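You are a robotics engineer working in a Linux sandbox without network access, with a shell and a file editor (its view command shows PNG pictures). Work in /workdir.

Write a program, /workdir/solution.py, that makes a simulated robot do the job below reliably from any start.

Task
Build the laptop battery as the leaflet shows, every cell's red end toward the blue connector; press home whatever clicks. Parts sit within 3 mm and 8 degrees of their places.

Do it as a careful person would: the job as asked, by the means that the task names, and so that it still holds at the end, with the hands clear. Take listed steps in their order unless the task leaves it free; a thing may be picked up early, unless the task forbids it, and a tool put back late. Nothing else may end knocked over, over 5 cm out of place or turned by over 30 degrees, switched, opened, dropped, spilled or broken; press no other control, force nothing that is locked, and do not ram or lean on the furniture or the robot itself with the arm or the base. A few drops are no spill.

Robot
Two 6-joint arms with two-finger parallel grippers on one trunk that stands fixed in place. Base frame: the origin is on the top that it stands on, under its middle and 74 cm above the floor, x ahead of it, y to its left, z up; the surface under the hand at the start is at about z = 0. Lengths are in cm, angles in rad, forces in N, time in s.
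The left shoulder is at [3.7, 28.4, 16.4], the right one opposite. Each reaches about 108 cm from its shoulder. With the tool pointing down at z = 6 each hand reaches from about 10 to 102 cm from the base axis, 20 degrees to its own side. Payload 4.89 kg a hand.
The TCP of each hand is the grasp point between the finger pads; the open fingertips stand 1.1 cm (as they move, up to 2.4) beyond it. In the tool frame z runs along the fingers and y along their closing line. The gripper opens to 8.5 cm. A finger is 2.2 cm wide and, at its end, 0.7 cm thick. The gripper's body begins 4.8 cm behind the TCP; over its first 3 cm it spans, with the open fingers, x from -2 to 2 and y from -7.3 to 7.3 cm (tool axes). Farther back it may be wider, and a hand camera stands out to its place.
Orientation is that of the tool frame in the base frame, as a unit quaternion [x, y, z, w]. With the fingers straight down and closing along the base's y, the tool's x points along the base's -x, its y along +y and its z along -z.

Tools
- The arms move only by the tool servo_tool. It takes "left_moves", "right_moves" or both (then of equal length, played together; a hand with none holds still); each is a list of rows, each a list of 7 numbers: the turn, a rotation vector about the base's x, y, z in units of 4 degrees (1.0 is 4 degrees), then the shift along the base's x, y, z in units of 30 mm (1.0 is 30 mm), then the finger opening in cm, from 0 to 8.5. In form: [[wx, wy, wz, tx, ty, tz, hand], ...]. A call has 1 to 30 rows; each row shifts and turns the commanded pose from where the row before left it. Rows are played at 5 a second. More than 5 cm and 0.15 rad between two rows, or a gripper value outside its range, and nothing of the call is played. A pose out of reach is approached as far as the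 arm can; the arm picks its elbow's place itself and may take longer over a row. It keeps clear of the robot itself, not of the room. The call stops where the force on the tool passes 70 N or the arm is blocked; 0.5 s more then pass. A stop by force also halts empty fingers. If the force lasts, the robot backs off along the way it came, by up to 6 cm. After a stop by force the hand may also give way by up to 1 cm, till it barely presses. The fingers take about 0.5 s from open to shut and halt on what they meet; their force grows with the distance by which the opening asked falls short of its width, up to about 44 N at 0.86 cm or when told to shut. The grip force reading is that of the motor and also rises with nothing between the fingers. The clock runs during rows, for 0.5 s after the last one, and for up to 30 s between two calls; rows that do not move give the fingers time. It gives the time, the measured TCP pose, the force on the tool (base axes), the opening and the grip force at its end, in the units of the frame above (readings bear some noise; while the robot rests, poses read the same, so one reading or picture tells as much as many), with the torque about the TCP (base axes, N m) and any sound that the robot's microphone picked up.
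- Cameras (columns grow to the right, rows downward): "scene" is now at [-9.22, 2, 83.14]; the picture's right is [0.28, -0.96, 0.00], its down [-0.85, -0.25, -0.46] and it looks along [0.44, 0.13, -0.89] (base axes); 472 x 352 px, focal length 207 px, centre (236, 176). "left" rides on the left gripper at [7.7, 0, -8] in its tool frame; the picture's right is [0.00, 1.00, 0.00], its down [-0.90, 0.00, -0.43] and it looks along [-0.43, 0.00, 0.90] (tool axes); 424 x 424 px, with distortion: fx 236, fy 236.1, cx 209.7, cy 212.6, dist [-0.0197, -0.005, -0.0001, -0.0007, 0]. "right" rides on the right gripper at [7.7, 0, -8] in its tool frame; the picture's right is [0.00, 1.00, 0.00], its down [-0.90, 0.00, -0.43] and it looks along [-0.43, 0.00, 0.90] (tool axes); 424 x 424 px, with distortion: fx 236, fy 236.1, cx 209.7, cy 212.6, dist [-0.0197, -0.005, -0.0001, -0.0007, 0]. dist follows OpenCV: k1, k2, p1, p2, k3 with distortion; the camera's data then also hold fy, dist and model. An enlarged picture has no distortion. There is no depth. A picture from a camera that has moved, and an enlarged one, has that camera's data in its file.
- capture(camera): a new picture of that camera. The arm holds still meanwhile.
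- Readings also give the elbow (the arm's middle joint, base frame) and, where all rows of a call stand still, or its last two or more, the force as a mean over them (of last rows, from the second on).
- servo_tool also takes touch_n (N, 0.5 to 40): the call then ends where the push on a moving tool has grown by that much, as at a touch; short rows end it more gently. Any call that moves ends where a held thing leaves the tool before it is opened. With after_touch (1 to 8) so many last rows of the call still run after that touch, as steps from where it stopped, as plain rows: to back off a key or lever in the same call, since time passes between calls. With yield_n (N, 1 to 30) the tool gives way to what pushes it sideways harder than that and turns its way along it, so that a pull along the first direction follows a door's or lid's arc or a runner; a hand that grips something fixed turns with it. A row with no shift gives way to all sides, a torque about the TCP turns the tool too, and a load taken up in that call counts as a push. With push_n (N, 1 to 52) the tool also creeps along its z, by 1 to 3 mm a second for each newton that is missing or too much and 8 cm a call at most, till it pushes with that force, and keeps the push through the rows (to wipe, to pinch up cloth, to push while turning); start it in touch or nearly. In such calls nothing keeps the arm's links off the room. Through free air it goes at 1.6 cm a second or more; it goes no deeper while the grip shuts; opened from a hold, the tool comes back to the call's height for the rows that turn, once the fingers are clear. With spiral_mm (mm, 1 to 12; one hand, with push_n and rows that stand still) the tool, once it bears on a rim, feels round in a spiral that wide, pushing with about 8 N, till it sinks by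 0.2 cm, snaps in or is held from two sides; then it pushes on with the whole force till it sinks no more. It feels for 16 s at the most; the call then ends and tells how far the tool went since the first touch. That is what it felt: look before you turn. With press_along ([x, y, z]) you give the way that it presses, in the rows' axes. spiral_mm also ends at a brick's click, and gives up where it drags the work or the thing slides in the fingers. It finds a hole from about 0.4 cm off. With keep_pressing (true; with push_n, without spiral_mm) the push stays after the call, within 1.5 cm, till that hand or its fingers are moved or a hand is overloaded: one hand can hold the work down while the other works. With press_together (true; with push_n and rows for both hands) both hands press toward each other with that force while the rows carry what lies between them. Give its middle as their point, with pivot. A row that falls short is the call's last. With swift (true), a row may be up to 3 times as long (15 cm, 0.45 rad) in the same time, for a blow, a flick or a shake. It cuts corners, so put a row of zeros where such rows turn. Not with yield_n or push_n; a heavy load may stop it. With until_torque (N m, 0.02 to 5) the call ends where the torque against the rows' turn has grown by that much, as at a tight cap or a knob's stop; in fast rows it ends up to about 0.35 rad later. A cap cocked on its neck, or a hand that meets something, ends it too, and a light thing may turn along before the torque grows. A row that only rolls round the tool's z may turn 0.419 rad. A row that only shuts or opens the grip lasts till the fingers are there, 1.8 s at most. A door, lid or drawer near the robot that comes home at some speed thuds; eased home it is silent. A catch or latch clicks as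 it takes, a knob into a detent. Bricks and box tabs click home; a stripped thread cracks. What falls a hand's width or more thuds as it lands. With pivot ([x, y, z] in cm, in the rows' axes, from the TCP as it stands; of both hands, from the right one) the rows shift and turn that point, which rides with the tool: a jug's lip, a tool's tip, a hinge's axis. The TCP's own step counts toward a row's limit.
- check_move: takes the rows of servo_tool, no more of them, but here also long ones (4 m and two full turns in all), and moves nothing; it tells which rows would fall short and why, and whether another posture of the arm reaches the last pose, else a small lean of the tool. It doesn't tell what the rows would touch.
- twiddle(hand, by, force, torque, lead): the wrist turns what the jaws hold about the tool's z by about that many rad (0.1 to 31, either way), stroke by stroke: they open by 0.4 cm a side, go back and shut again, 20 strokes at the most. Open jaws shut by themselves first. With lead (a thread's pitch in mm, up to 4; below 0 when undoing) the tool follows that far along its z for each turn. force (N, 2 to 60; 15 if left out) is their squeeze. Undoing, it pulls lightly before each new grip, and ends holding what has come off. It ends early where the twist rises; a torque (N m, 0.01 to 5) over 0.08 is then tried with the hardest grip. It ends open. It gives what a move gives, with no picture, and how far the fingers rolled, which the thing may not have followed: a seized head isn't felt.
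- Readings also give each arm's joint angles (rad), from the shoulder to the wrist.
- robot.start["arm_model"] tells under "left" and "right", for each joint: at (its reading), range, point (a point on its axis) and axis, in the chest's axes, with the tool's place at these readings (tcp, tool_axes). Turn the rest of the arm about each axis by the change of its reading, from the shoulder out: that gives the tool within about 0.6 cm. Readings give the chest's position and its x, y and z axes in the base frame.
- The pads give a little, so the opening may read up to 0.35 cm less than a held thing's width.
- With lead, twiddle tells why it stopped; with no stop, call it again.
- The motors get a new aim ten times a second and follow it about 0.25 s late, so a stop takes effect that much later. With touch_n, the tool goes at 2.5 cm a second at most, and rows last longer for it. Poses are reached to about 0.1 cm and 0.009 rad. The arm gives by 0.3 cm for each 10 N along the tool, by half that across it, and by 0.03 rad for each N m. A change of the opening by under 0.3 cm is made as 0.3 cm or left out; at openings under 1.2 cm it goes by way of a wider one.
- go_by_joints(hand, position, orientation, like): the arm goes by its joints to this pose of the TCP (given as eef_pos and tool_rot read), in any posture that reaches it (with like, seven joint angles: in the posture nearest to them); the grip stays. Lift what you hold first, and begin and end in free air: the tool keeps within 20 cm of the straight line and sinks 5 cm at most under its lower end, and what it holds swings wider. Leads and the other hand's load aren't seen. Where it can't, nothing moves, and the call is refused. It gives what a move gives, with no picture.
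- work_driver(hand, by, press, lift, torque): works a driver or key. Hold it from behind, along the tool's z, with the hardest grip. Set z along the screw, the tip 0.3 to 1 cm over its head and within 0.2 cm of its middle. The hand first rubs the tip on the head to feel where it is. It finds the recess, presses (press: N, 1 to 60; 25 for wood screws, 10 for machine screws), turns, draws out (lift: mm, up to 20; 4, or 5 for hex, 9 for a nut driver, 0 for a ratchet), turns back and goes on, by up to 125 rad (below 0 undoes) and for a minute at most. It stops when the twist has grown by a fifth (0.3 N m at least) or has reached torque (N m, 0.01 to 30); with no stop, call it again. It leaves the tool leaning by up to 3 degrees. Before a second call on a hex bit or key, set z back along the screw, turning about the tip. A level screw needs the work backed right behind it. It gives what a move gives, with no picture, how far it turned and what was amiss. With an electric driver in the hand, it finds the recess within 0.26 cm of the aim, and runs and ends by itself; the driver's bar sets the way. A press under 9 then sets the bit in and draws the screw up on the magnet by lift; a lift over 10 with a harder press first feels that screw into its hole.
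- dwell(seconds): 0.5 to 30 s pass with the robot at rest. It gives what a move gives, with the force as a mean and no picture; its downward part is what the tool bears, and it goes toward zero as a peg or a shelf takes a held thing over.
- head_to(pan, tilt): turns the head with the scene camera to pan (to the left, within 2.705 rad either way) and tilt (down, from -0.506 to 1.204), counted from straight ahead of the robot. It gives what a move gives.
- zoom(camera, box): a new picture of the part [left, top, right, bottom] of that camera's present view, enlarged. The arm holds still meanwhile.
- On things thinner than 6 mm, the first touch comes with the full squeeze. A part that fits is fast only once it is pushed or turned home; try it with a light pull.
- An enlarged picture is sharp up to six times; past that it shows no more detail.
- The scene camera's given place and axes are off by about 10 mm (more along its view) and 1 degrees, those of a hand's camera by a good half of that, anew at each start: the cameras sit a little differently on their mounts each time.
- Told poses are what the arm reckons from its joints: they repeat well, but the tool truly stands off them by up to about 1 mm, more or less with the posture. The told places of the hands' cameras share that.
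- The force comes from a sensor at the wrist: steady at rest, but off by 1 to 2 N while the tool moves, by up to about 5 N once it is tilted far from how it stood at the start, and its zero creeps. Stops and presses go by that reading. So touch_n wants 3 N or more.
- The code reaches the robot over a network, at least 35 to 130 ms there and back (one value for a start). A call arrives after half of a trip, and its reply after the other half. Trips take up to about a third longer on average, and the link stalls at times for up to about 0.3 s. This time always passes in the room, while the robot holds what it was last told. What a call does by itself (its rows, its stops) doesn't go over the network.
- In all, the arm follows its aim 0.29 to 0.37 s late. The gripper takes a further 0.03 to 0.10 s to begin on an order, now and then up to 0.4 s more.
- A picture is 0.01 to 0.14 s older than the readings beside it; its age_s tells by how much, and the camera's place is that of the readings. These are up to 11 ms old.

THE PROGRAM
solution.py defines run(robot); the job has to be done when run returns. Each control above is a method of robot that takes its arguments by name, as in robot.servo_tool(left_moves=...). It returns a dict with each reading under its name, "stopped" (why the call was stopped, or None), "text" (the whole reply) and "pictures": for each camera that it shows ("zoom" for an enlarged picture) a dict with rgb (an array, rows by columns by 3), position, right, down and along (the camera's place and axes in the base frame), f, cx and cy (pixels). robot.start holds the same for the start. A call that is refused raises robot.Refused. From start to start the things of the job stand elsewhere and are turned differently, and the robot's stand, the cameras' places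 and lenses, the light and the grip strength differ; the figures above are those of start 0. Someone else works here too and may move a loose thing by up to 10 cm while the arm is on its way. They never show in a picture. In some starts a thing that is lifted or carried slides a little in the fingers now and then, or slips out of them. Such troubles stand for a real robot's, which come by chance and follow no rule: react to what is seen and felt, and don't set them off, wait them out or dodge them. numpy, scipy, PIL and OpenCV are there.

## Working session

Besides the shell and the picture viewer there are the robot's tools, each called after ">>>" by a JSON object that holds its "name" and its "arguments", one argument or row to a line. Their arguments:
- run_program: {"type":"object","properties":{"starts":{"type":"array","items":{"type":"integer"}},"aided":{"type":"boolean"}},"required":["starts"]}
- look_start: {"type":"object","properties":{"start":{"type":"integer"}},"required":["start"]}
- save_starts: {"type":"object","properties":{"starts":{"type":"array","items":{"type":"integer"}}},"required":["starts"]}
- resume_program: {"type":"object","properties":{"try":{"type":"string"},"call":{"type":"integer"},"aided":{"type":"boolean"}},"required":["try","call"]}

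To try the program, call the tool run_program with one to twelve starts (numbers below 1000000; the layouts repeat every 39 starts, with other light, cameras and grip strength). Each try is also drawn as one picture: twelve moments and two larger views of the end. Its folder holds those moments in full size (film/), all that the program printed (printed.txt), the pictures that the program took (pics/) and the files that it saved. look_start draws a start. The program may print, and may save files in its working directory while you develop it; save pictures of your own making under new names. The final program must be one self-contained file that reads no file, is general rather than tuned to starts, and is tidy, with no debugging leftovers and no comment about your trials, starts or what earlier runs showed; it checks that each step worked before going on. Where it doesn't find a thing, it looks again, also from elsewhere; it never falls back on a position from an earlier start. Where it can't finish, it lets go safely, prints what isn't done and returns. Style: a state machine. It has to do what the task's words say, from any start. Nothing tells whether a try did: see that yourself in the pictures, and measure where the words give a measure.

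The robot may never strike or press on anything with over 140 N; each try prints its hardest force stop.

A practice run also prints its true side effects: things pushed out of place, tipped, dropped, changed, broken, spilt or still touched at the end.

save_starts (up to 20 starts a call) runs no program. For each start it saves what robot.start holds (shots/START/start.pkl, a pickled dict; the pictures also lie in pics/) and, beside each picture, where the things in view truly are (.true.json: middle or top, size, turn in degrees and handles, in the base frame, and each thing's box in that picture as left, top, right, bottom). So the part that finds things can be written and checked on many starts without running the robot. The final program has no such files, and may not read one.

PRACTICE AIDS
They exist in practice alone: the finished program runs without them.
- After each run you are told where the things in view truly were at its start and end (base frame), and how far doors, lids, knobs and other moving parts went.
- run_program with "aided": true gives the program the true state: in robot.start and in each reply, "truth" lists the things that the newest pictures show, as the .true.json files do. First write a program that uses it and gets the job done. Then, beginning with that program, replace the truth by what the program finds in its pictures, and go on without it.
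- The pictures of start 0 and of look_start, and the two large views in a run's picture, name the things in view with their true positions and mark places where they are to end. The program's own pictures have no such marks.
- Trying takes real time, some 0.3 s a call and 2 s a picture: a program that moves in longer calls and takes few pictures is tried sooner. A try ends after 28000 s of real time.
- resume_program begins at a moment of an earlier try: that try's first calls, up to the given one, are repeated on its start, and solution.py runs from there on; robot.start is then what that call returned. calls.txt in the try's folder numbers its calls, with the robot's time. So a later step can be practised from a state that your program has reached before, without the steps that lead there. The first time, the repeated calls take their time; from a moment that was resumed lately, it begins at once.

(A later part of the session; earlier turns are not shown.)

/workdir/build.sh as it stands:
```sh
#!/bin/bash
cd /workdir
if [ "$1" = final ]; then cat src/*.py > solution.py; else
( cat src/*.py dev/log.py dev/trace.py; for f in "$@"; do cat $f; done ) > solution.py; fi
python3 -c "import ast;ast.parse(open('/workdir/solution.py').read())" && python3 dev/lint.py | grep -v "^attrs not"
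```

```bash
cd /workdir && cat src/a_geom.py src/b_arm.py
```

```text
"""Builds the laptop battery of the leaflet.  Lengths are in cm, forces in N, angles in degrees unless said."""
from functools import lru_cache
from itertools import product

import cv2
import numpy as np
from scipy.ndimage import gaussian_filter1d, map_coordinates
from scipy.optimize import least_squares
from scipy.spatial import ConvexHull
from scipy.spatial.transform import Rotation

# ---------------------------------------------------------------- geometry

X, Y, UP = np.eye(3)
DOWN = np.diag([-1.0, 1.0, -1.0])


def vec(*values):
    return np.array(values, float)


def unit(v):
    return v / np.linalg.norm(v)


def turn(axis, degrees):
    return Rotation.from_rotvec(unit(np.asarray(axis, float)) * np.radians(degrees)).as_matrix()


def rotvec(matrix):
    return Rotation.from_matrix(matrix).as_rotvec()


def angle_between(a, b):
    return np.degrees(np.arccos(np.clip(unit(a) @ unit(b), -1, 1)))


def bearing(v):
    return np.degrees(np.arctan2(v[1], v[0]))


def square_to(v, normal):
    """The unit vector nearest to v that is square to a unit normal."""
    return unit(v - (v @ normal) * normal)


def wrap(degrees, period=360):
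    return (degrees + period / 2) % period - period / 2


def axes(x, z):
    """Right-handed axes with z as given and x as near to the given one as can be."""
    z = unit(np.asarray(z, float))
    y = unit(np.cross(z, x))
    return np.column_stack([np.cross(y, z), y, z])


class Pose:
    """A place and three axes."""

    def __init__(self, p, R=np.eye(3)):
        self.p, self.R = np.array(p, float), np.array(R, float)

    def __call__(self, points):
        return np.asarray(points, float) @ self.R.T + self.p

    def __matmul__(self, other):
        return Pose(self(other.p), self.R @ other.R)

    def local(self, points):
        return (np.asarray(points, float) - self.p) @ self.R

    def inverse(self):
        return Pose(-self.p @ self.R, self.R.T)

    def shifted(self, by):
        return Pose(self.p + by, self.R)

    def raised(self, by):
        return self.shifted(UP * by)

    def turned(self, rotation, about):
        return Pose(about + rotation @ (self.p - about), rotation @ self.R)

    def degrees_from(self, other):
        return np.degrees(np.linalg.norm(rotvec(self.R @ other.R.T)))

    def cm_from(self, other):
        return np.linalg.norm(self.p - other.p)


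def flat_pose(p, yaw):
    return Pose(p, turn(UP, yaw))


def spin(axis, degrees):
    return Pose((0, 0, 0), turn(axis, degrees))


class Solid:
    """A box, or a cylinder along its own x, that the arms keep clear of."""

    def __init__(self, pose, size, cylinder=False):
        self.pose, self.half, self.cylinder = pose, np.asarray(size, float) / 2, cylinder

    def distance(self, points):
        q = np.abs(self.pose.local(np.atleast_2d(points)))
        if self.cylinder:
            q = np.column_stack([q[:, 0], np.hypot(q[:, 1], q[:, 2])]) - self.half[:2]
        else:
            q = q - self.half
        return np.linalg.norm(np.maximum(q, 0), axis=1) + np.minimum(q.max(axis=1), 0)

    def corners(self, margin=0.0):
        return self.pose(corners(2 * (self.half + margin)))


def corners(size, middle=(0, 0, 0)):
    return np.array(list(product((-0.5, 0.5), repeat=3))) * size + middle


def bevelled(size, bevel):
    return np.vstack([corners(size - 2 * bevel * (1 - axis)) for axis in np.eye(3)])


def ring(middle, radius, a, b, count=24):
    t = np.linspace(0, 2 * np.pi, count, endpoint=False)[:, None]
    return np.asarray(middle) + radius * (np.cos(t) * a + np.sin(t) * b)


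def skin(ranges, step):
    """Points all over the faces of the box that spans these ranges."""
    ticks = [np.linspace(lo, hi, int(np.ceil(abs(hi - lo) / step)) + 1) for lo, hi in ranges]
    grid = np.stack(np.meshgrid(*ticks, indexing="ij"), axis=-1)
    outside = np.ones(grid.shape[:3], bool)
    outside[1:-1, 1:-1, 1:-1] = False
    return grid[outside]


# ---------------------------------------------------------------- the arms

class Trouble(Exception):
    """A step did not work out; the state machine decides what comes next."""


CAMERA = Pose((7.7, 0, -8), turn(Y, -25.5) @ turn(UP, 90))
OPEN = 8.5
PAD_HALF = 1.1
UPPER_ARM, FOREARM, WRIST_LINK, WRIST_TO_TCP, WRIST_OFFSET = 42.5, 39.2, 10.0, 24.2, 13.35
ROLL_RANGE = 171
TRAVEL_HEIGHT = 9.5
PALM = (((-2, 2), (-6.5, 6.5), (-7.8, -5.2)), ((-3.8, 3.8), (-4.3, 4.3), (-14, -7.8)),
        ((4, 9.6), (-2.6, 2.6), (-11.5, -7.3)), ((-5.6, -3.8), (-2.6, 2.6), (-12, -7.4)))
FINGER_BOXES = 8


def fingertip(opening):
    """How far the fingertips stand beyond the TCP."""
    return np.sqrt(32.66 - (opening / 2 - 0.53) ** 2) - 3.32


def hand_boxes(opening):
    """The fingers and then the rest of the hand as boxes, each given by its ranges along the tool's axes."""
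    tip, face = fingertip(opening), opening / 2
    finger = np.array([((-PAD_HALF, PAD_HALF), (face, face + 0.68), (tip - 3.7, tip)),
                       ((-0.75, 0.75), (face + 0.68, face + 1.35), (tip - 3.2, tip - 0.6)),
                       ((-1.4, 1.4), (face + 0.3, face + 2.2), (tip - 4.8, tip - 3.2)),
                       ((-1.7, 1.7), (face + 0.3, face + 3.2), (tip - 7, tip - 4.8))])
    return np.vstack([finger, finger * [[1], [-1], [1]], PALM])


def hand_solids(tool, opening):
    return [Solid(tool @ Pose(box.mean(axis=1)), np.ptp(box, axis=1)) for box in hand_boxes(opening)]


@lru_cache(maxsize=None)
def hand_points(opening):
    return np.vstack([skin(box, np.clip(np.ptp(box, axis=1).min() / 2, 0.35, 1.2)) for box in hand_boxes(opening)])


class Arm:
    """One arm with its gripper and its camera."""

    def __init__(self, robot, name):
        self.robot, self.name = robot, name
        self.side = 1 if name == "left" else -1
        self.base = np.add(robot.start["chest position"], robot.start["arm_model"][name]["point"][0])
        self.lens = robot.start["pictures"][name]
        self.mount, self.white, self.calibrated = Pose((0, 0, 0)), None, False
        self.offset = np.zeros(3)   # from this arm's pictures to the frame that both arms share
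        self.bias = np.zeros(3)     # from its pose readings to that frame
        self.snaps = 0
        self.station = None         # the name of the place where it waits
        self.grip = None            # how it holds a part
        self.read(robot.start)
        self.aim, self.opening = self.pose, OPEN
        self.align(self.lens)

    @property
    def load(self):
        """Points of the held part, in the tool's frame."""
        return None if self.grip is None else self.grip.held(self.grip.kind.points)

    @property
    def part_pose(self):
        return self.pose @ self.grip.held

    # readings

    def read(self, reply):
        rotation = Rotation.from_quat(reply[self.name + "_tool_rot"]).as_matrix()
        self.pose = Pose(reply[self.name + "_eef_pos"] + self.bias, rotation)
        self.width = reply[self.name + "_gripper_width"]
        self.force = np.array(reply[self.name + "_wrist_force"])
        self.snaps += any("snap" in line or "click" in line for line in reply["text"].splitlines() if line.startswith("heard"))

    def align(self, picture):
        """Brings the pose readings into line with the place that a picture tells for the camera."""
        change = picture["position"] + self.offset - self.pose(CAMERA.p)
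        self.bias, self.pose, self.aim = self.bias + change, self.pose.shifted(change), self.aim.shifted(change)

    # kinematics

    def wrist(self, p, z):
        """The wrist's middle, the way that the arm points, and the way from the forearm's end to the wrist."""
        middle = p - WRIST_TO_TCP * z
        out = (middle - self.base)[:2]
        pan = np.arctan2(out[1], out[0]) + self.side * np.arcsin(min(1, WRIST_OFFSET / np.linalg.norm(out)))
        ahead = vec(np.cos(pan), np.sin(pan), 0)
        return middle, ahead, unit(np.cross(z, np.cross(UP, ahead)))

    def roll(self, pose):
        z, x = pose.R[:, 2], -pose.R[:, 0]
        link = self.wrist(pose.p, z)[2]
        return np.degrees(np.arctan2(np.cross(x, link) @ z, link @ x))

    def posed(self, p, z, roll):
        return Pose(p, axes(-turn(-z, roll) @ self.wrist(p, z)[2], z))

    def links(self, pose):
        """Middles of balls of 5 cm radius that fill the wrist and the forearm; None if the pose is beyond reach."""
        z = pose.R[:, 2]
        middle, ahead, link = self.wrist(pose.p, z)
        joint = middle - WRIST_LINK * link
        out, up = (joint - self.base) @ ahead, joint[2] - self.base[2]
        span = np.hypot(out, up)
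        if not 12 < span < UPPER_ARM + FOREARM - 0.7 or np.linalg.norm((middle - self.base)[:2]) < 22:
            return None
        lift = np.arctan2(up, out) + np.arccos((span ** 2 + UPPER_ARM ** 2 - FOREARM ** 2) / (2 * span * UPPER_ARM))
        elbow = self.base + UPPER_ARM * (np.cos(lift) * ahead + np.sin(lift) * UP)
        chain = [pose.p - 16 * z, middle, middle - 4 * z, middle + 3 * link, joint - 4 * link, joint,
                 self.base + out * ahead + up * UP, elbow]
        return np.vstack([np.linspace(a, b, 4) for a, b in zip(chain, chain[1:])])

    def clearance(self, pose, opening, solids, load=None):
        """The least distance from the hand, its load and the arm to the solids; negative if the pose won't do."""
        balls = self.links(pose)
        if balls is None or abs(self.roll(pose)) > ROLL_RANGE:
            return -9.0
        hand = hand_points(round(opening, 1))
        points = pose(hand if load is None else np.vstack([hand, load]))
        least = 9.0
        for solid in solids:
            least = min(least, solid.distance(balls).min() - 5)
            if solid.distance(pose.p)[0] < 20:
                least = min(least, solid.distance(points).min())
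        return least

    def sweep(self, a, b, step=4.0, swing=7.5):
        """Poses from a to b, with the wrist rolling the way that its range allows."""
        roll_a, roll_b = self.roll(a), self.roll(b)
        count = int(np.ceil(max(a.cm_from(b) / step, a.degrees_from(b) / swing, 1e-6)))
        plain = a.degrees_from(b) < 20 and abs(roll_b - roll_a) < 180
        rotation = rotvec(b.R @ a.R.T)
        while True:
            poses = []
            for t in np.arange(1, count + 1) / count:
                p = a.p + (b.p - a.p) * t
                if plain:
                    poses.append(Pose(p, Rotation.from_rotvec(rotation * t).as_matrix() @ a.R))
                else:
                    z = unit(a.R[:, 2] * (1 - t) + b.R[:, 2] * t)
                    poses.append(self.posed(p, z, roll_a + (roll_b - roll_a) * t))
            widest = max(p.degrees_from(q) for p, q in zip([a] + poses, poses))
            if widest <= swing + 0.3:
                return poses
            count = int(np.ceil(count * widest / swing))

    def trail(self, start, stops, **pace):
        return [p for a, b in zip([start] + stops, stops) for p in self.sweep(a, b, **pace)]

    def rows(self, poses, opening):
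        return [[float(v) for v in (*np.degrees(rotvec(b.R @ a.R.T)) / 4, *(b.p - a.p) / 3, opening)]
                for a, b in zip([self.aim] + poses, poses)]

    # planning

    def reaches(self, stops):
        """Asks the robot whether it can pass through these poses."""
        for step in (12, 20, 40):
            poses = self.trail(self.aim, stops, step=step, swing=3 * step)
            if len(poses) <= 30:
                break
        try:
            reply = self.robot.check_move(**{self.name + "_moves": self.rows(poses[:30], self.opening)})
        except self.robot.Refused:
            return False
        return "every row is in reach" in reply["text"]

    def route(self, goal, solids, opening=OPEN, then=(), ways=()):
        """Stops on a free way to goal, from where the arm can also go on through the poses of then; or None.

        The given ways are tried before the arm's own.
        """
        start, load = self.aim, self.load
        opening = opening if self.grip is None else self.grip.width
        margin = min(1.0, *(self.clearance(end, opening, solids, load) for end in (start, goal))) - 0.05
        height = max(TRAVEL_HEIGHT, min(start.p[2], goal.p[2]))
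        risen, over = (pose.raised(max(0, height - pose.p[2])) for pose in (start, goal))
        middle = self.posed(vec(31, (start.p[1] + goal.p[1]) / 2, max(height, 18)), -UP, (self.roll(start) + self.roll(goal)) / 2)
        backed = [pose.shifted(vec(np.clip(pose.p[0], 30, 36) - pose.p[0], 0, 3)) for pose in (risen, over)]
        refusals = 0
        for stops in (*ways, [goal], [risen, over, goal], [risen, middle, over, goal], [risen, *backed, over, goal],
                      [risen, middle, goal], [middle, goal]):
            stops = [b for a, b in zip([start] + stops, stops) if a.cm_from(b) > 0.01 or a.degrees_from(b) > 0.1] or [goal]
            poses = self.trail(start, stops, step=2.0, swing=10)
            room = (self.clearance(p, opening, solids, load) - self.berth(p, start, goal, margin) for p in poses)
            if refusals < 2 + len(ways) and all(r >= 0 for r in room):
                if self.reaches(stops + list(then)):
                    return stops
                refusals += 1
        return None

    @staticmethod
    def berth(pose, start, goal, at_ends):
        """The room to leave round the arm: more in mid-way, where it is fast and cuts corners."""
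        away = min(np.linalg.norm((pose.p - end.p)[:2]) for end in (start, goal))
        return min(1.4, at_ends + 0.2 * away)

    # moving

    def play(self, poses, **options):
        """Runs through the poses, one to a row; True if a touch ended it."""
        for first in range(0, len(poses), 30):
            batch = poses[first:first + 30]
            reply = self.robot.servo_tool(**{self.name + "_moves": self.rows(batch, self.opening)}, **options)
            self.read(reply)
            self.station = None
            stopped = reply["stopped"]
            self.aim = self.pose if stopped else batch[-1]
            if not stopped:
                continue
            if "as much as was asked" in stopped:
                return True
            if "left the tool" in stopped:
                raise Trouble("the part slipped out of the fingers")
            raise Trouble("the %s arm was stopped: %s" % (self.name, stopped))
        return False

    def move(self, *stops, opening=None, step=4.0):
        """Goes through free air to the last stop and makes sure that it got there."""
        if opening is not None and self.grip is None:
            self.opening = opening
        goal = stops[-1]
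        self.play(self.trail(self.aim, list(stops), step=step) + [goal])
        for attempt in range(5):
            if self.is_at(goal, 0.14, 0.7) or not self.is_at(goal, 4, 20) or np.linalg.norm(self.force) > 12:
                break
            if attempt % 2:
                self.aim = self.pose
            self.play(self.sweep(self.aim, goal, step=1.0) + [goal])
        if not self.is_at(goal, 0.3, 1.5):
            raise Trouble("the %s arm fell short" % self.name)

    def is_at(self, goal, cm, degrees):
        return self.pose.cm_from(goal) < cm and self.pose.degrees_from(goal) < degrees

    def settle(self):
        """Trims the last of the sideways error off the pose, for a close fit."""
        goal = self.aim
        for _ in range(4):
            error = (goal.p - self.pose.p) * (1, 1, 0)
            if np.linalg.norm(error) < 0.045:
                return
            self.play([goal.shifted(0.7 * error)])
            self.aim = goal

    def feel(self, goal, force=4.0, step=0.12, fast_for=0.0):
        """Creeps straight to goal, the first stretch briskly; True if it met something on the way."""
        way = goal.p - self.aim.p
        fast_for = min(fast_for, np.linalg.norm(way) - 0.05)
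        poses, start = [], self.aim
        if fast_for > 0:
            start = Pose(self.aim.p + unit(way) * fast_for, goal.R)
            poses = self.sweep(self.aim, start, step=0.45)
        return self.play(poses + self.sweep(start, goal, step=step) + [goal], touch_n=force)

    def push(self, most, lowest):
        """Presses straight down, ever harder, till a catch snaps, the force is reached or the TCP is as low as told."""
        snaps = self.snaps
        for _ in range(12):
            if self.snaps > snaps or self.force[2] > most - 2 or self.pose.p[2] < lowest:
                return
            self.play([self.aim.raised(-min(0.25, 0.03 * (most - self.force[2])))])

    def set_fingers(self, opening):
        self.opening = min(OPEN, opening)
        self.play([self.aim] * 2)

    def has(self, grip):
        """Whether the fingers stand as far apart as they should in that grip."""
        return max(0.06, grip.width - 0.38) < self.width < grip.width + 0.35

    def snap(self, target=None, field=None):
        """A picture, enlarged round target so that it spans field cm there."""
        box = [0.0, 0.0, 424.0, 424.0]
        if target is not None:
            x, y, depth = (self.pose @ CAMERA @ self.mount).local(target)
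            f = self.lens["f"]
            half = np.clip(f * field / 2 / depth, 35.5, 211)
            middle = np.clip(vec(self.lens["cx"] + f * x / depth, self.lens["cy"] + f * y / depth), half, 424 - half)
            box = [float(v) for v in (*(middle - half), *(middle + half))]
        picture = self.robot.zoom(camera=self.name, box=box)["pictures"]["zoom"]
        self.align(picture)
        return View(picture, self)
```

```bash
cd /workdir && ./build.sh dev/x_goon.py && cat dev/x_goon.py dev/trace.py dev/log.py
```

```text
unused globals []
attrs never used []
lines 2194 longest 148
# dev: skip a place that cannot be filled and go on
def after(asm,name,r):
    if r=='leave' and name in('choose','search') and asm.place is not None:
        print('SKIPPED',asm.place); asm.place.filled=True; asm.place.seat=asm.place.seat.raised(-30)
        asm.bench.parts=[p for p in asm.bench.parts if p.kind is not asm.place.kind or p.failures<2]
        return 'choose'
    return r
Assembly.TRIES=7
import traceback, copy, sys, os
STATES='survey calibrate take_stock search choose examine clear_way drag pick hand_over set_aside insert press check inspect straighten recover leave'.split()
LIMIT=[3000]; ASM=[None]; CALLS=[0]; T0=time.time()
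KEY={'cell':'green battery','upper shell':'upper battery','lower shell':'lower battery'}
def _near(kind,p):
    T=[t for t in TRUTH[0] if KEY.get(kind.name,kind.name) in t['name']]
    return min(T,key=lambda t:np.linalg.norm(np.array(t['centre'])-p)) if T else None
def _truth(kind,p):
    t=_near(kind,p)
    return 'T%s y%d t%d'%(t['centre'],t.get('yaw'),t.get('tilt')) if t else ''
FITS=[]; DEPTH=[0]
_fit=fit
def fit(kind,start,views,spread,frame=np.eye(3),reach=0.5):
    pose,s=_fit(kind,start,views,spread,frame,reach)
    FITS.append(dict(state=TAG[0],kind=kind.name,start=(start.p,start.R),views=[v.index for v in views],spread=spread,frame=frame,reach=reach,pose=(pose.p,pose.R),support=s))
    if not DEPTH[0]:
        d=frame.T@(pose.p-start.p); w=np.degrees(frame.T@rotvec(pose.R@start.R.T))
        print('   #%d %s v%s sup %.2f %s y%.1f t%.1f d%s w%s %s'%(len(FITS)-1,kind.name[-9:],[v.index for v in views],s,pose.p,bearing(pose.R[:,0]),angle_between(pose.R[:,2],UP),d,w.round(1),_truth(kind,pose.p)))
    return pose,s
def _quiet(cls,name,show):
    f=cls.__dict__[name]
    def g(self,*a,**k):
        DEPTH[0]+=1
        try: r=f(self,*a,**k)
        finally: DEPTH[0]-=1
        if not DEPTH[0]: show(self,r,a)
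        return r
    setattr(cls,name,g)
def _showfit(word):
    return lambda s,r,a:print('   %s %s v%s #%d sup %.2f %s y%.1f t%.1f R2%s %s'%(word,s.name[-9:],[v.index for v in a[1]],len(FITS)-1,r[1],r[0].p,bearing(r[0].R[:,0]),angle_between(r[0].R[:,2],UP),r[0].R[2],_truth(s,r[0].p)))
_quiet(Kind,'recognise',_showfit('recognise'))
_quiet(StandingPlate,'measure',_showfit('standing'))
_quiet(Bench,'take_in',lambda s,r,a:print('   take_in v%d'%a[0].index,{k.name[-5:]:s.wanted(k) for k in LOOSE_KINDS if s.wanted(k)}))
_feel=Arm.feel
def feel(self,goal,*a,**k):
    r=_feel(self,goal,*a,**k); asm=ASM[0]
    gap=' in shell %s'%(asm.bench.shell@asm.place.seat).local(self.part_pose.p) if TAG[0]=='insert' and self.grip else ''
    if r or TAG[0]!='pick': print('   feel',a,'touch' if r else 'free','left',self.pose.p-goal.p,'F',self.force,'w',self.width,gap)
    return r
Arm.feel=feel
_push=Arm.push
def push(self,*a):
    z=self.pose.p[2]; n=self.snaps; _push(self,*a); print('   push snaps',self.snaps-n,'F',self.force,'dz %.2f'%(self.pose.p[2]-z))
Arm.push=push
_read=Arm.read
def read(self,reply):
    _read(self,reply); NOW[0]=reply.get('t',0)
    for l in reply['text'].split('\n'):
        if not l.startswith(('t:','left','right','chest','head','stops so far')) and 'as much as was asked' not in l: print('   !!',l[:200],'t=%.1f'%NOW[0],self.pose.p)
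Arm.read=read
_mount=solve_mount
def solve_mount(arm,sightings,shell):
    r=_mount(arm,sightings,shell); print('   mount',arm.name,[len(c) for _,c in sightings],'rms %.3f'%r[1],r[0].p,'y%.2f'%bearing(r[0].R[:,0])); return r
_ms=measure_shell
def measure_shell(views,shell):
    r=_ms(views,shell); T=[t for t in TRUTH[0] if 'lower battery' in t['name']]
    FITS.append(dict(state=TAG[0],kind='lower shell',start=(shell.p,shell.R),views=[v.index for v in views],pose=(r.p,r.R) if r else None))
    print('   shell v%d'%views[0].index,'%s y%.2f d%s'%(r.p,bearing(r.R[:,0]),shell.local(r.p)[:2]) if r else None,T[0]['centre'] if T else ''); return r
_plan=Crew.plan_grip
def plan_grip(self,*a):
    t=time.time(); g=_plan(self,*a)
    print('   plan',self.arm.name,'%s cost %.1f open %.2f roll %d z%s%s'%(g.purpose,g.cost,g.opening,self.arm.roll(g.tool),g.tool.R[:,2],' grounded'*bool(g.grounded)) if g else None,'%.1fs'%(time.time()-t)); return g
Crew.plan_grip=plan_grip
_hold=Crew.check_hold
def check_hold(self,*a):
    arm=self.arm; before=arm.part_pose; r=_hold(self,*a); t=_near(self.part.kind,before.p)
    if t: print('   HOLD %s truth-expected (tool axes) %s tilt %d; taken %s'%(self.part.kind.name[-9:],(np.array(t['centre'])-before.p)@arm.pose.R,t['tilt'],(arm.part_pose.p-before.p)@arm.pose.R))
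    return r
Crew.check_hold=check_hold
_take=Crew.take
def take(self,grip):
    try: _take(self,grip)
    finally: print('   take w %.2f (%.2f)'%(self.arm.width,grip.width),'F',self.arm.force)
Crew.take=take
LAST={}
def verdict(asm):
    sh=[t for t in TRUTH[0] if 'lower battery' in t['name']]
    if not sh: return
    S=flat_pose(np.array(sh[0]['centre'])*(1,1,0)+(0,0,1),sh[0]['yaw'])
    for i,pl in enumerate(asm.bench.places):
        t=_near(pl.kind,S(pl.seat.p))
        if t and np.linalg.norm(S.local(t['centre'])-pl.seat.p)<1.5:
            LAST[i]=(S.local(t['centre'])-pl.seat.p,wrap(t['yaw']-sh[0]['yaw'],360 if pl.kind.twins==(0,) else 180),t['tilt'])
_snap2=Arm.snap
def snap2(self,*a,**k):
    v=_snap2(self,*a,**k)
    if ASM[0].bench: verdict(ASM[0])
    return v
Arm.snap=snap2
def _state(name):
    f=getattr(Assembly,name)
    def g(self):
        TAG[0]=name
        if time.time()-T0>LIMIT[0]: raise KeyboardInterrupt
        if name not in('choose',): print('[%s] t=%.0f call=%d %s'%(name,NOW[0],CALLS[0],('%s %s'%(self.place.kind.name,self.place.seat.p[:2])) if self.place and name in('examine','search') else ''),flush=True)
        if name=='choose': checkpoint(self)
        try: r=f(self)
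        except (Trouble,self.left.robot.Refused): raise
        except Exception:
            print('EXC '+traceback.format_exc()[-900:].replace('\n','\n   ')); raise
        if name=='take_stock':
            print('   leaflet',self.bench.leaflet.p,self.bench.leaflet_width,'clutter',[c.pose.p for c in self.bench.clutter],'offset',self.right.offset)
            print('   '+'; '.join('%s %s %d'%(p.kind.name[-5:],p.pose.p.round(1),bearing(p.pose.R[:,0])) for p in self.bench.parts))
        if name=='press': print('   heights',np.array(self.heights),'snapped',self.snapped)
        return after(self,name,r)
    setattr(Assembly,name,g)
for n in STATES: _state(n)
def checkpoint(asm): pass
def after(asm,name,r): return r
START=int(os.getcwd().split('start')[-1]) if 'start' in os.getcwd() else -1
class Counted:
    def __init__(s,r): s._r=r
    def __getattr__(s,k):
        f=getattr(s._r,k)
        if k in('start','Refused'): return f
        def g(*a,**kw): CALLS[0]+=1; return f(*a,**kw)
        return g
def run(robot):
    out=open('trace.txt','w'); real=sys.stdout
    class Tee:
        def write(s,x): out.write(x); out.flush()
        def flush(s): pass
    sys.stdout=Tee()
    try:
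        asm=ASM[0]=Assembly(Counted(robot)); asm.run()
    except BaseException: print(traceback.format_exc())
    bad=[]
    for i,(d,y,t) in sorted(LAST.items()):
        k=asm.bench.places[i].kind; print('   FINAL',i,k.name,d,y,t)
        if np.linalg.norm(d)>0.25 or abs(y)>6 or (t>6 and k is not CELL): bad.append('%d:%s%s y%d t%d'%(i,k.name[-5:],d.round(1),y,t))
    sys.stdout=real; out.close()
    save(fits=FITS)
    L=open('trace.txt').read().split('\n')
    notes=[l[:70] for l in L if l and not l.startswith(('[','   '))]
    print('real %.0f s | %d seen, off: %s | %d notes:'%(time.time()-T0,len(LAST),bad,len(notes)),' | '.join(notes[-4:]))


# ======== dev logging
import pickle, time
np.set_printoptions(precision=2, suppress=True, linewidth=220)
LOG = []; TAG = ['']; TRUTH = [[]]; NOW = [0]
_snap = Arm.snap
def snap(self, target=None, field=None):
    robot = self.robot; orig = robot.zoom; got = {}
    class P:
        def __getattr__(s, k): return getattr(robot, k)
        def zoom(s, **kw): got['r'] = orig(**kw); return got['r']
    self.robot = P()
    try: v = _snap(self, target, field)
    finally: self.robot = robot
    r = got['r']; TRUTH[0] = r.get('truth', []); pic = dict(r['pictures']['zoom'])
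    v.index = len(LOG)
    LOG.append(dict(tag=TAG[0], arm=self.name, pic=pic, tool=(self.pose.p, self.pose.R), width=self.width, truth=TRUTH[0], target=target, bias=self.bias, offset=self.offset,
                    mount=(self.mount.p, self.mount.R), white=self.white))
    return v
Arm.snap = snap
def save(**kw): pickle.dump(dict(log=LOG, **kw), open('log.pkl', 'wb'))
```

```bash
cd /workdir && cat src/c_vision.py src/d_shell.py
```

```text
# ---------------------------------------------------------------- pictures

HUES = {"red": (3, 20, 0.40), "green": (140, 42, 0.27), "gold": (43, 13, 0.48), "blue": (218, 20, 0.42),
        "orange": (24, 9, 0.60)}


def ramp(values, middle, width):
    return np.clip((values - middle) / width + 0.5, 0, 1)


class View:
    """One picture with its camera."""

    def __init__(self, picture, arm):
        self.arm = arm
        self.told = Pose(picture["position"] + arm.offset, np.column_stack([picture[k] for k in ("right", "down", "along")]))
        self.f, self.centre = picture["f"], vec(picture["cx"], picture["cy"])
        rgb = cv2.GaussianBlur(picture["rgb"].astype(np.float32) / 255, (0, 0), 0.7)
        if arm.white is None:
            arm.white = self.colour_cast(rgb)
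        self.rgb = rgb / arm.white
        self.grey = self.rgb.mean(axis=2)
        self.hue, self.saturation, self.value = cv2.split(cv2.cvtColor(self.rgb, cv2.COLOR_RGB2HSV))
        self.maps, self.blind = {}, np.zeros(self.grey.shape, np.float32)
        self.hide(hand_solids(arm.pose, arm.width)[:FINGER_BOXES], 0.04)

    @staticmethod
    def colour_cast(rgb):
        """The colour of the pale things that fill most of a wide view."""
        pixels = rgb.reshape(-1, 3)
        top = pixels.max(axis=1)
        pale = pixels[(top > np.median(top) * 0.7) & (top < 0.98) & (pixels.min(axis=1) > 0.68 * top)]
        cast = np.mean(pale / pale.mean(axis=1, keepdims=True), axis=0) if len(pale) else np.ones(3)
        return cast.astype(np.float32)

    @property
    def camera(self):
        return self.told @ self.arm.mount

    def project(self, points):
        q = self.camera.local(points)
        return self.centre + self.f * q[..., :2] / np.maximum(q[..., 2:], 0.1)

    def scale(self, point):
        """Pixels to the cm at a point."""
        return self.f / max(self.camera.local(point)[2], 0.1)

    def rays(self, pixels):
        q = (np.asarray(pixels, float) - self.centre) / self.f
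        return np.concatenate([q, np.ones_like(q[..., :1])], axis=-1) @ self.camera.R.T

    def at_height(self, pixels, z):
        rays, origin = self.rays(pixels), self.camera.p
        return origin + rays * ((z - origin[2]) / np.minimum(rays[..., 2:], -0.05))

    def inside(self, pixels, margin=0):
        return np.all((pixels >= margin) & (pixels <= np.array(self.grey.shape[::-1]) - 1 - margin), axis=-1)

    def sample(self, image, pixels):
        return map_coordinates(image, [pixels[..., 1], pixels[..., 0]], order=1, mode="nearest")

    def tint(self, name):
        """How much each pixel has the named colour or shade."""
        if name not in self.maps:
            self.maps[name] = self.make_tint(name).astype(np.float32)
        return self.maps[name]

    def make_tint(self, name):
        if name == "cell":
            return np.minimum(1, cv2.morphologyEx(self.tint("green") + self.tint("red"), cv2.MORPH_CLOSE, np.ones((5, 5))))
        if name == "circuit":
            hue = cv2.cvtColor(cv2.GaussianBlur(self.rgb, (0, 0), 1.2), cv2.COLOR_RGB2HSV)[..., 0]
            return self.tint("green") * (1 - 0.7 * ramp(hue, 153, 14))
        if name == "bright":
            return np.log(np.maximum(self.rgb.min(axis=2), 0.03)) * 2.2
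        if name == "dark":
            return -np.minimum(self.value / np.percentile(self.value, 85), 1) * 1.8
        if name == "pale":
            shrink = 2 / self.scale(self.at_height(vec(212, 212), 1))
            small = cv2.resize(np.clip(self.grey * 200, 1, 255).astype(np.uint8), None, None, shrink, shrink, cv2.INTER_AREA)
            return self.grey * 200 / cv2.resize(cv2.medianBlur(small, 15), self.grey.shape[::-1]) * (self.saturation < 0.25)
        hue, spread, least = HUES[name]
        return ramp(spread - np.abs(wrap(self.hue - hue)), 0, 8) * ramp(self.saturation, least, 0.2) * ramp(self.value, 0.1, 0.08)

    def mask(self, tint, level, operation=cv2.MORPH_OPEN, pixels=3):
        return cv2.morphologyEx((self.tint(tint) > level).astype(np.uint8), operation, np.ones((pixels, pixels))) > 0

    def hide(self, solids, margin):
        """Marks the pixels that the solids cover as telling nothing of what is behind them."""
        for solid in solids:
            points = solid.corners(margin)
            if self.camera.local(points)[:, 2].min() > 0.5:
                cv2.fillConvexPoly(self.blind, cv2.convexHull(self.project(points).round().astype(np.int32)), 1)

    def blobs(self, mask, z):
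        """The patches of a mask as (middle, area, outline), laid on the level z."""
        count, labels, stats, middles = cv2.connectedComponentsWithStats((mask & (self.blind < 0.5)).astype(np.uint8))
        found = []
        for index in range(1, count):
            if stats[index, cv2.CC_STAT_AREA] >= 4:
                middle, across, down = self.at_height(middles[index] + [[0, 0], [1, 0], [0, 1]], z)
                area = stats[index, cv2.CC_STAT_AREA] * np.linalg.norm(np.cross(across - middle, down - middle))
                hull = cv2.convexHull(np.argwhere(labels == index)[:, ::-1].astype(np.int32))[:, 0]
                found.append((middle, area, self.at_height(hull, z)))
        return found

    def edges(self, points, pose, tint, sign, reach):
        """Spots on the outline of a convex body, their outward normals, and where the picture has its edge."""
        pixels = self.project(pose(points))
        order = ConvexHull(pixels, qhull_options="QJ").vertices
        nexts = np.roll(order, -1)
        sides = pixels[nexts] - pixels[order]
        lengths = np.maximum(np.linalg.norm(sides, axis=1), 1e-9)
        counts = np.round(lengths / max(5, lengths.sum() / 110)).astype(int)
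        counts = np.maximum(counts, (5 if len(order) <= 6 else 1) * (lengths > 2))
        index = np.repeat(np.arange(len(order)), counts)
        share = np.concatenate([np.linspace(0, 1, n + 2)[1:-1] for n in counts])[:, None]
        spots = points[order[index]] * (1 - share) + points[nexts[index]] * share
        normals = sides[index][:, ::-1] * (1, -1) / lengths[index][:, None]
        pixels = self.project(pose(spots))
        shown = self.inside(pixels, 4) & (self.sample(self.blind, pixels) < 0.5)
        spots, normals, pixels = spots[shown], normals[shown], pixels[shown]
        if not len(spots):
            return spots, normals, pixels, np.zeros(0, bool)
        span = max(2.0, reach * self.scale(pose.p))
        band = int(np.clip(span / 2, 4, 8))
        offsets = np.arange(-int(2 * span) - band, int(2 * span) + band + 1) / 2
        sums = np.cumsum(self.sample(self.tint(tint), pixels[:, None] + offsets[:, None] * normals[:, None]), axis=1)
        steps = (2 * sums[:, band:-band] - sums[:, :-2 * band] - sums[:, 2 * band:]) / band
        steps = sign * steps if sign else np.abs(steps)
        offsets = offsets[band:-band] + 0.25
        best = np.argmax(steps * (1 - 0.35 * (offsets / span) ** 2), axis=1)
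        peak = steps[np.arange(len(best)), best]
        near = np.abs(offsets - offsets[best][:, None]) <= band / 2
        weights = np.maximum(steps - 0.6 * peak[:, None], 0) * near + 1e-9 * near
        shift = (weights * offsets).sum(axis=1) / weights.sum(axis=1)
        return spots, normals, pixels + shift[:, None] * normals, peak > 0.25


LEVEL = vec(0.5, 0.5, 0.02, 0.1, 0.1, 10)


def fit(kind, start, views, spread, frame=np.eye(3), reach=0.5):
    """Moves a model till its outline lies on the edges in the views; gives the pose and the share of the outline found.

    spread tells how far the pose may be from start: in cm along, and in degrees about, the axes of frame.
    """
    spread = np.concatenate([spread[:3], np.radians(spread[3:])])
    delta, support = np.zeros(6), 0.0

    def moved(d):
        return Pose(start.p + frame @ d[:3], Rotation.from_rotvec(frame @ d[3:]).as_matrix() @ start.R)

    for span in (reach, reach, reach / 2, max(reach / 4, 0.08), 0.07):
        pose = moved(delta)
        matches = [(view, *view.edges(points, pose, tint, sign, span))
                   for view in views for points, tint, sign in kind.outlines(view, pose)]
        matches = [m for m in matches if len(m[1])]
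        if not matches:
            return start, 0.0
        found = np.concatenate([m[4] for m in matches])
        grain = np.concatenate([np.full(len(m[1]), np.hypot(0.012, 0.5 / m[0].scale(pose.p))) for m in matches])

        def misses(d):
            at = moved(d)
            return np.concatenate([((view.project(at(spots)) - edge) * normals).sum(axis=1) / view.scale(pose.p)
                                   for view, spots, normals, edge, _ in matches])

        for _ in range(4):
            miss = misses(delta)
            slopes = np.column_stack([(misses(delta + 1e-4 * e) - miss) / 1e-4 for e in np.eye(6)])
            weight = found / (1 + (miss / np.maximum(span / 3, grain)) ** 2) / (8 * grain ** 2)
            normal = slopes.T @ (slopes * weight[:, None]) + np.diag(spread ** -2.0)
            delta = delta - np.linalg.solve(normal, slopes.T @ (weight * miss) + delta / spread ** 2)
        support = np.sum(found * np.exp(-(misses(delta) / (0.03 + 2 * grain)) ** 2)) / max(len(found), 12)
    return moved(delta), support


def triangulate(view_a, pixels_a, view_b, pixels_b):
    """Where the rays through matched pixels meet, and by how much they miss each other."""
    a, b = view_a.rays(pixels_a), view_b.rays(pixels_b)
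    gap = view_b.camera.p - view_a.camera.p
    across = np.cross(a, b)
    square = (across ** 2).sum(axis=1)
    along = (np.cross(gap, b) * across).sum(axis=1) / square
    return view_a.camera.p + a * along[:, None], np.abs(across @ gap) / np.sqrt(square)


def rectangle(outline):
    """Middle, length, width and heading of the smallest rectangle round a level outline."""
    (x, y), (a, b), heading = cv2.minAreaRect(outline[:, :2].astype(np.float32))
    return vec(x, y, outline[0, 2]), max(a, b), min(a, b), heading if a >= b else heading + 90


# ---------------------------------------------------------------- the lower shell
# Its frame: the origin is under its middle, on the board; x runs toward the connector, y toward the
# protection board's channel, z up.

SHELL_SIZE = vec(24.18, 5.6, 1.0)
FLOOR = WALL = 0.2
MIDDLE_RIB = -0.25
ROWS = (0.85, -1.35)
SLOTS = (-11.175, -4.315, 2.545, 9.405)
BAYS = (-7.745, -0.885, 5.975)
PEGS = (-5.775, 1.085, 7.945)
CROSSES = np.array([(bay + 2.64, row, FLOOR) for bay in BAYS for row in ROWS])
BOARD_SIZE, BOARD_MIDDLE = vec(68, 27, 1.0), vec(0, 0.5, -0.5)


def find_crosses(view, z, guess=None):
    """The shell's rough pose from the red plus signs on its floor, and the pixel of each one that shows whole."""
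    marks = []
    for middle, area, _ in view.blobs(view.tint("red") > 0.3, z):
        if 0.06 < area < 0.6:
            marks.append(middle)
    marks, best, most = np.array(marks), None, 3.0
    for a in marks:
        for b in marks:
            if abs(np.linalg.norm(b - a) - (BAYS[1] - BAYS[0])) > 0.45:
                continue
            rotation = turn(UP, bearing(b - a))
            for cross in CROSSES[:4]:
                pose = Pose(a - rotation @ cross, rotation)
                hits = np.linalg.norm(pose(CROSSES)[:, None] - marks, axis=2).min(axis=1) < 0.4
                blank_end = view.project(pose([(u, v, 0.5) for u in (-10.2, -10.7, -11.2) for v in ROWS]))
                merit = hits.sum() - np.median(view.sample(view.value, blank_end))
                likely = hits.sum() > 4 if guess is None else pose.cm_from(guess) < 3.3 and pose.degrees_from(guess) < 15
                if likely and merit > most:
                    best, most = pose, merit
    if best is None:
        return None, {}
    redness = np.maximum(view.rgb[..., 0] - view.rgb[..., 1] - 0.04, 0)
    rows, columns = np.indices(redness.shape)
    found = {}
    for index, cross in enumerate(best(CROSSES)):
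        mark = marks[np.argmin(np.linalg.norm(marks - cross, axis=1))]
        pixel, radius = view.project(mark), 0.6 * view.scale(mark)
        if np.linalg.norm(mark - cross) < 0.4 and view.inside(pixel, radius):
            weights = redness * (np.hypot(columns - pixel[0], rows - pixel[1]) < radius)
            weights = np.minimum(weights, 0.6 * weights.max())
            pixel = vec((weights * columns).sum(), (weights * rows).sum()) / weights.sum()
            arms = view.at_height(pixel, mark[2]) + 0.26 * np.array([best.R[:, 0], -best.R[:, 0], best.R[:, 1], -best.R[:, 1]])
            if view.sample(weights, view.project(arms)).min() > 0.6 * weights.max():
                found[index] = pixel
    return best, found


def solve_mount(arm, sightings, shell):
    """Finds how the camera really sits on the hand, and the shell's pose, from the crosses in several views."""
    def unpack(q):
        return (Pose(q[:3], Rotation.from_rotvec(q[3:6]).as_matrix()),
                Pose(shell.p + q[6:9], turn(UP, q[9]) @ shell.R))

    def misses(q):
        arm.mount, pose = unpack(q)
        seen = [(view.project(pose(CROSSES[i])) - pixel) / view.scale(pose(CROSSES[i]))
                for view, crosses in sightings for i, pixel in crosses.items()]
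        return np.concatenate([np.ravel(seen), 0.02 * q[:3], 1.2 * q[3:6]])

    result = least_squares(misses, np.zeros(10), loss="soft_l1", f_scale=0.03, x_scale="jac")
    error = np.sqrt(np.mean(misses(result.x)[:-6] ** 2))
    return unpack(result.x)[1], error


RIM_SHIFTS = np.arange(-70, 71) / 100


def rim_merits(view, shell, ends, outward):
    """How well a stretch of the shell's rim shows at each of RIM_SHIFTS along outward: as two steps up, and then no more."""
    margin = round(100 * WALL)
    across = np.arange(-70 - margin, 71 + margin) / 100
    pixels = view.project(shell(np.linspace(*ends, 40)[:, None] + across[:, None] * outward))
    shown = np.all(view.inside(pixels) & (view.sample(view.blind, pixels) < 0.5) | (np.abs(across) > 0.3), axis=1)
    if shown.sum() < 10:
        return np.zeros(len(RIM_SHIFTS))
    shades = np.log(view.sample(view.grey, pixels[shown]) + 0.02)
    steps = np.clip(gaussian_filter1d(np.median(shades, axis=0), 2, order=1) * 100, -4, 4)
    inner, outer, beyond = steps[:-2 * margin], steps[margin:-margin], steps[2 * margin:]
    return np.maximum(0, np.sqrt(np.maximum(inner, 0) * np.maximum(outer, 0)) - np.abs(beyond))


def measure_shell(views, shell):
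    """The shell's pose from its rim in a view from above each of its ends; None if too little of the rim shows."""
    length, width, top = SHELL_SIZE * (0.5, 0.5, 1)
    views = sorted(views, key=lambda view: shell.local(view.camera.p)[0])
    for _ in range(2):
        pairs = [[rim_merits(view, shell, [(end * length, v, top) for v in (-1, 1)], end * X) for end, view in zip((-1, 1), views)]]
        pairs += [[rim_merits(view, shell, [(end * u, side * width, top) for u in (6.5, 10)], side * Y) for side in (-1, 1)]
                  for end, view in zip((-1, 1), views)]
        merits = [gaussian_filter1d(low[::-1] + high, 3) * (1 - RIM_SHIFTS ** 2) for low, high in pairs]
        if min(merit.max() for merit in merits) < 0.3:
            return None
        along, left, right = (RIM_SHIFTS[np.argmax(merit)] for merit in merits)
        shell = shell @ flat_pose((along, (left + right) / 2, 0), np.degrees((right - left) / 16.5))
    return shell


LEAFLET_SIZE, LEAFLET_LEAN = vec(42, 31, 0.6), 60


def leaflet_pose(foot, yaw, lean=LEAFLET_LEAN):
    """The leaflet's frame: the origin in the middle of its lower edge, x along that edge, y up the sheet."""
    return Pose(foot, turn(UP, yaw) @ turn(X, lean))


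def find_leaflet(view_a, view_b, guess):
    """The leaflet's pose, from the print on it as seen from two places; None if too little of it shows."""
    per_cm = 6
    xs, ys = np.meshgrid(np.arange(-34, 34, 1 / per_cm), np.arange(-3, 30, 1 / per_cm))
    sheet = guess(np.dstack([xs, ys, 0 * xs]))
    images, usable = [], np.ones(xs.shape, bool)
    for view in (view_a, view_b):
        pixels = view.project(sheet)
        usable &= view.inside(pixels, 6) & (view.sample(cv2.dilate(view.blind, np.ones((15, 15))), pixels) < 0.5)
        grey = view.sample(view.grey, pixels)
        images.append(np.clip(128 + 200 * (grey / (cv2.GaussianBlur(grey, (0, 0), 12) + 0.02) - 1), 0, 255).astype(np.uint8))
    first = cv2.goodFeaturesToTrack(images[0], 500, 0.01, 5, mask=usable.astype(np.uint8))
    if first is None:
        return None
    second = cv2.calcOpticalFlowPyrLK(images[0], images[1], first, None, winSize=(15, 15), maxLevel=2)[0]
    pixels = [view.project(guess(np.column_stack([spots[:, 0] / per_cm + (-34, -3), np.zeros(len(spots))])))
              for view, spots in ((view_a, first), (view_b, second))]
    points, gaps = triangulate(view_a, pixels[0], view_b, pixels[1])
    points = points[(gaps < 0.2) & (points[:, 2] > guess.p[2] + 1.5) & (np.abs(guess.local(points)[:, 2]) < 8)]
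    if len(points) < 30:
        return None
    local = guess.local(points)
    terms = np.column_stack([np.ones(len(local)), local[:, 0], local[:, 1]])
    plane = vec(np.median(local[:, 2]), 0, 0)
    for softness in (1.0, 0.3, 0.1):
        plane = least_squares(lambda q: terms @ q - local[:, 2], plane, loss="cauchy", f_scale=softness).x
    on = points[np.abs(terms @ plane - local[:, 2]) < 0.3]
    if len(on) < 30:
        return None
    normal = guess.R @ unit(vec(-plane[1], -plane[2], 1))
    rotation = axes(np.cross(UP, normal), normal)
    middle = on.mean(axis=0)
    leaflet = Pose(middle + rotation[:, 1] * (guess.p[2] - middle[2]) / rotation[2, 1], rotation)
    xs, ys = np.meshgrid(np.arange(-32, 32, 0.2), np.arange(5, 7, 0.2))
    row = np.maximum(*(view.sample(view.grey, view.project(leaflet(np.dstack([xs, ys, 0 * xs])))) for view in (view_a, view_b)))
    drawn = np.mean(row < 0.7 * np.percentile(row, 80), axis=0)
    cover = [drawn[np.abs(xs[0] - x) < 19.8].sum() - drawn[np.abs(np.abs(xs[0] - x) - 21.3) < 1.5].sum() for x in xs[0]]
    return leaflet.shifted(rotation[:, 0] * xs[0][np.array(cover) > max(cover) - 0.5].mean())
```

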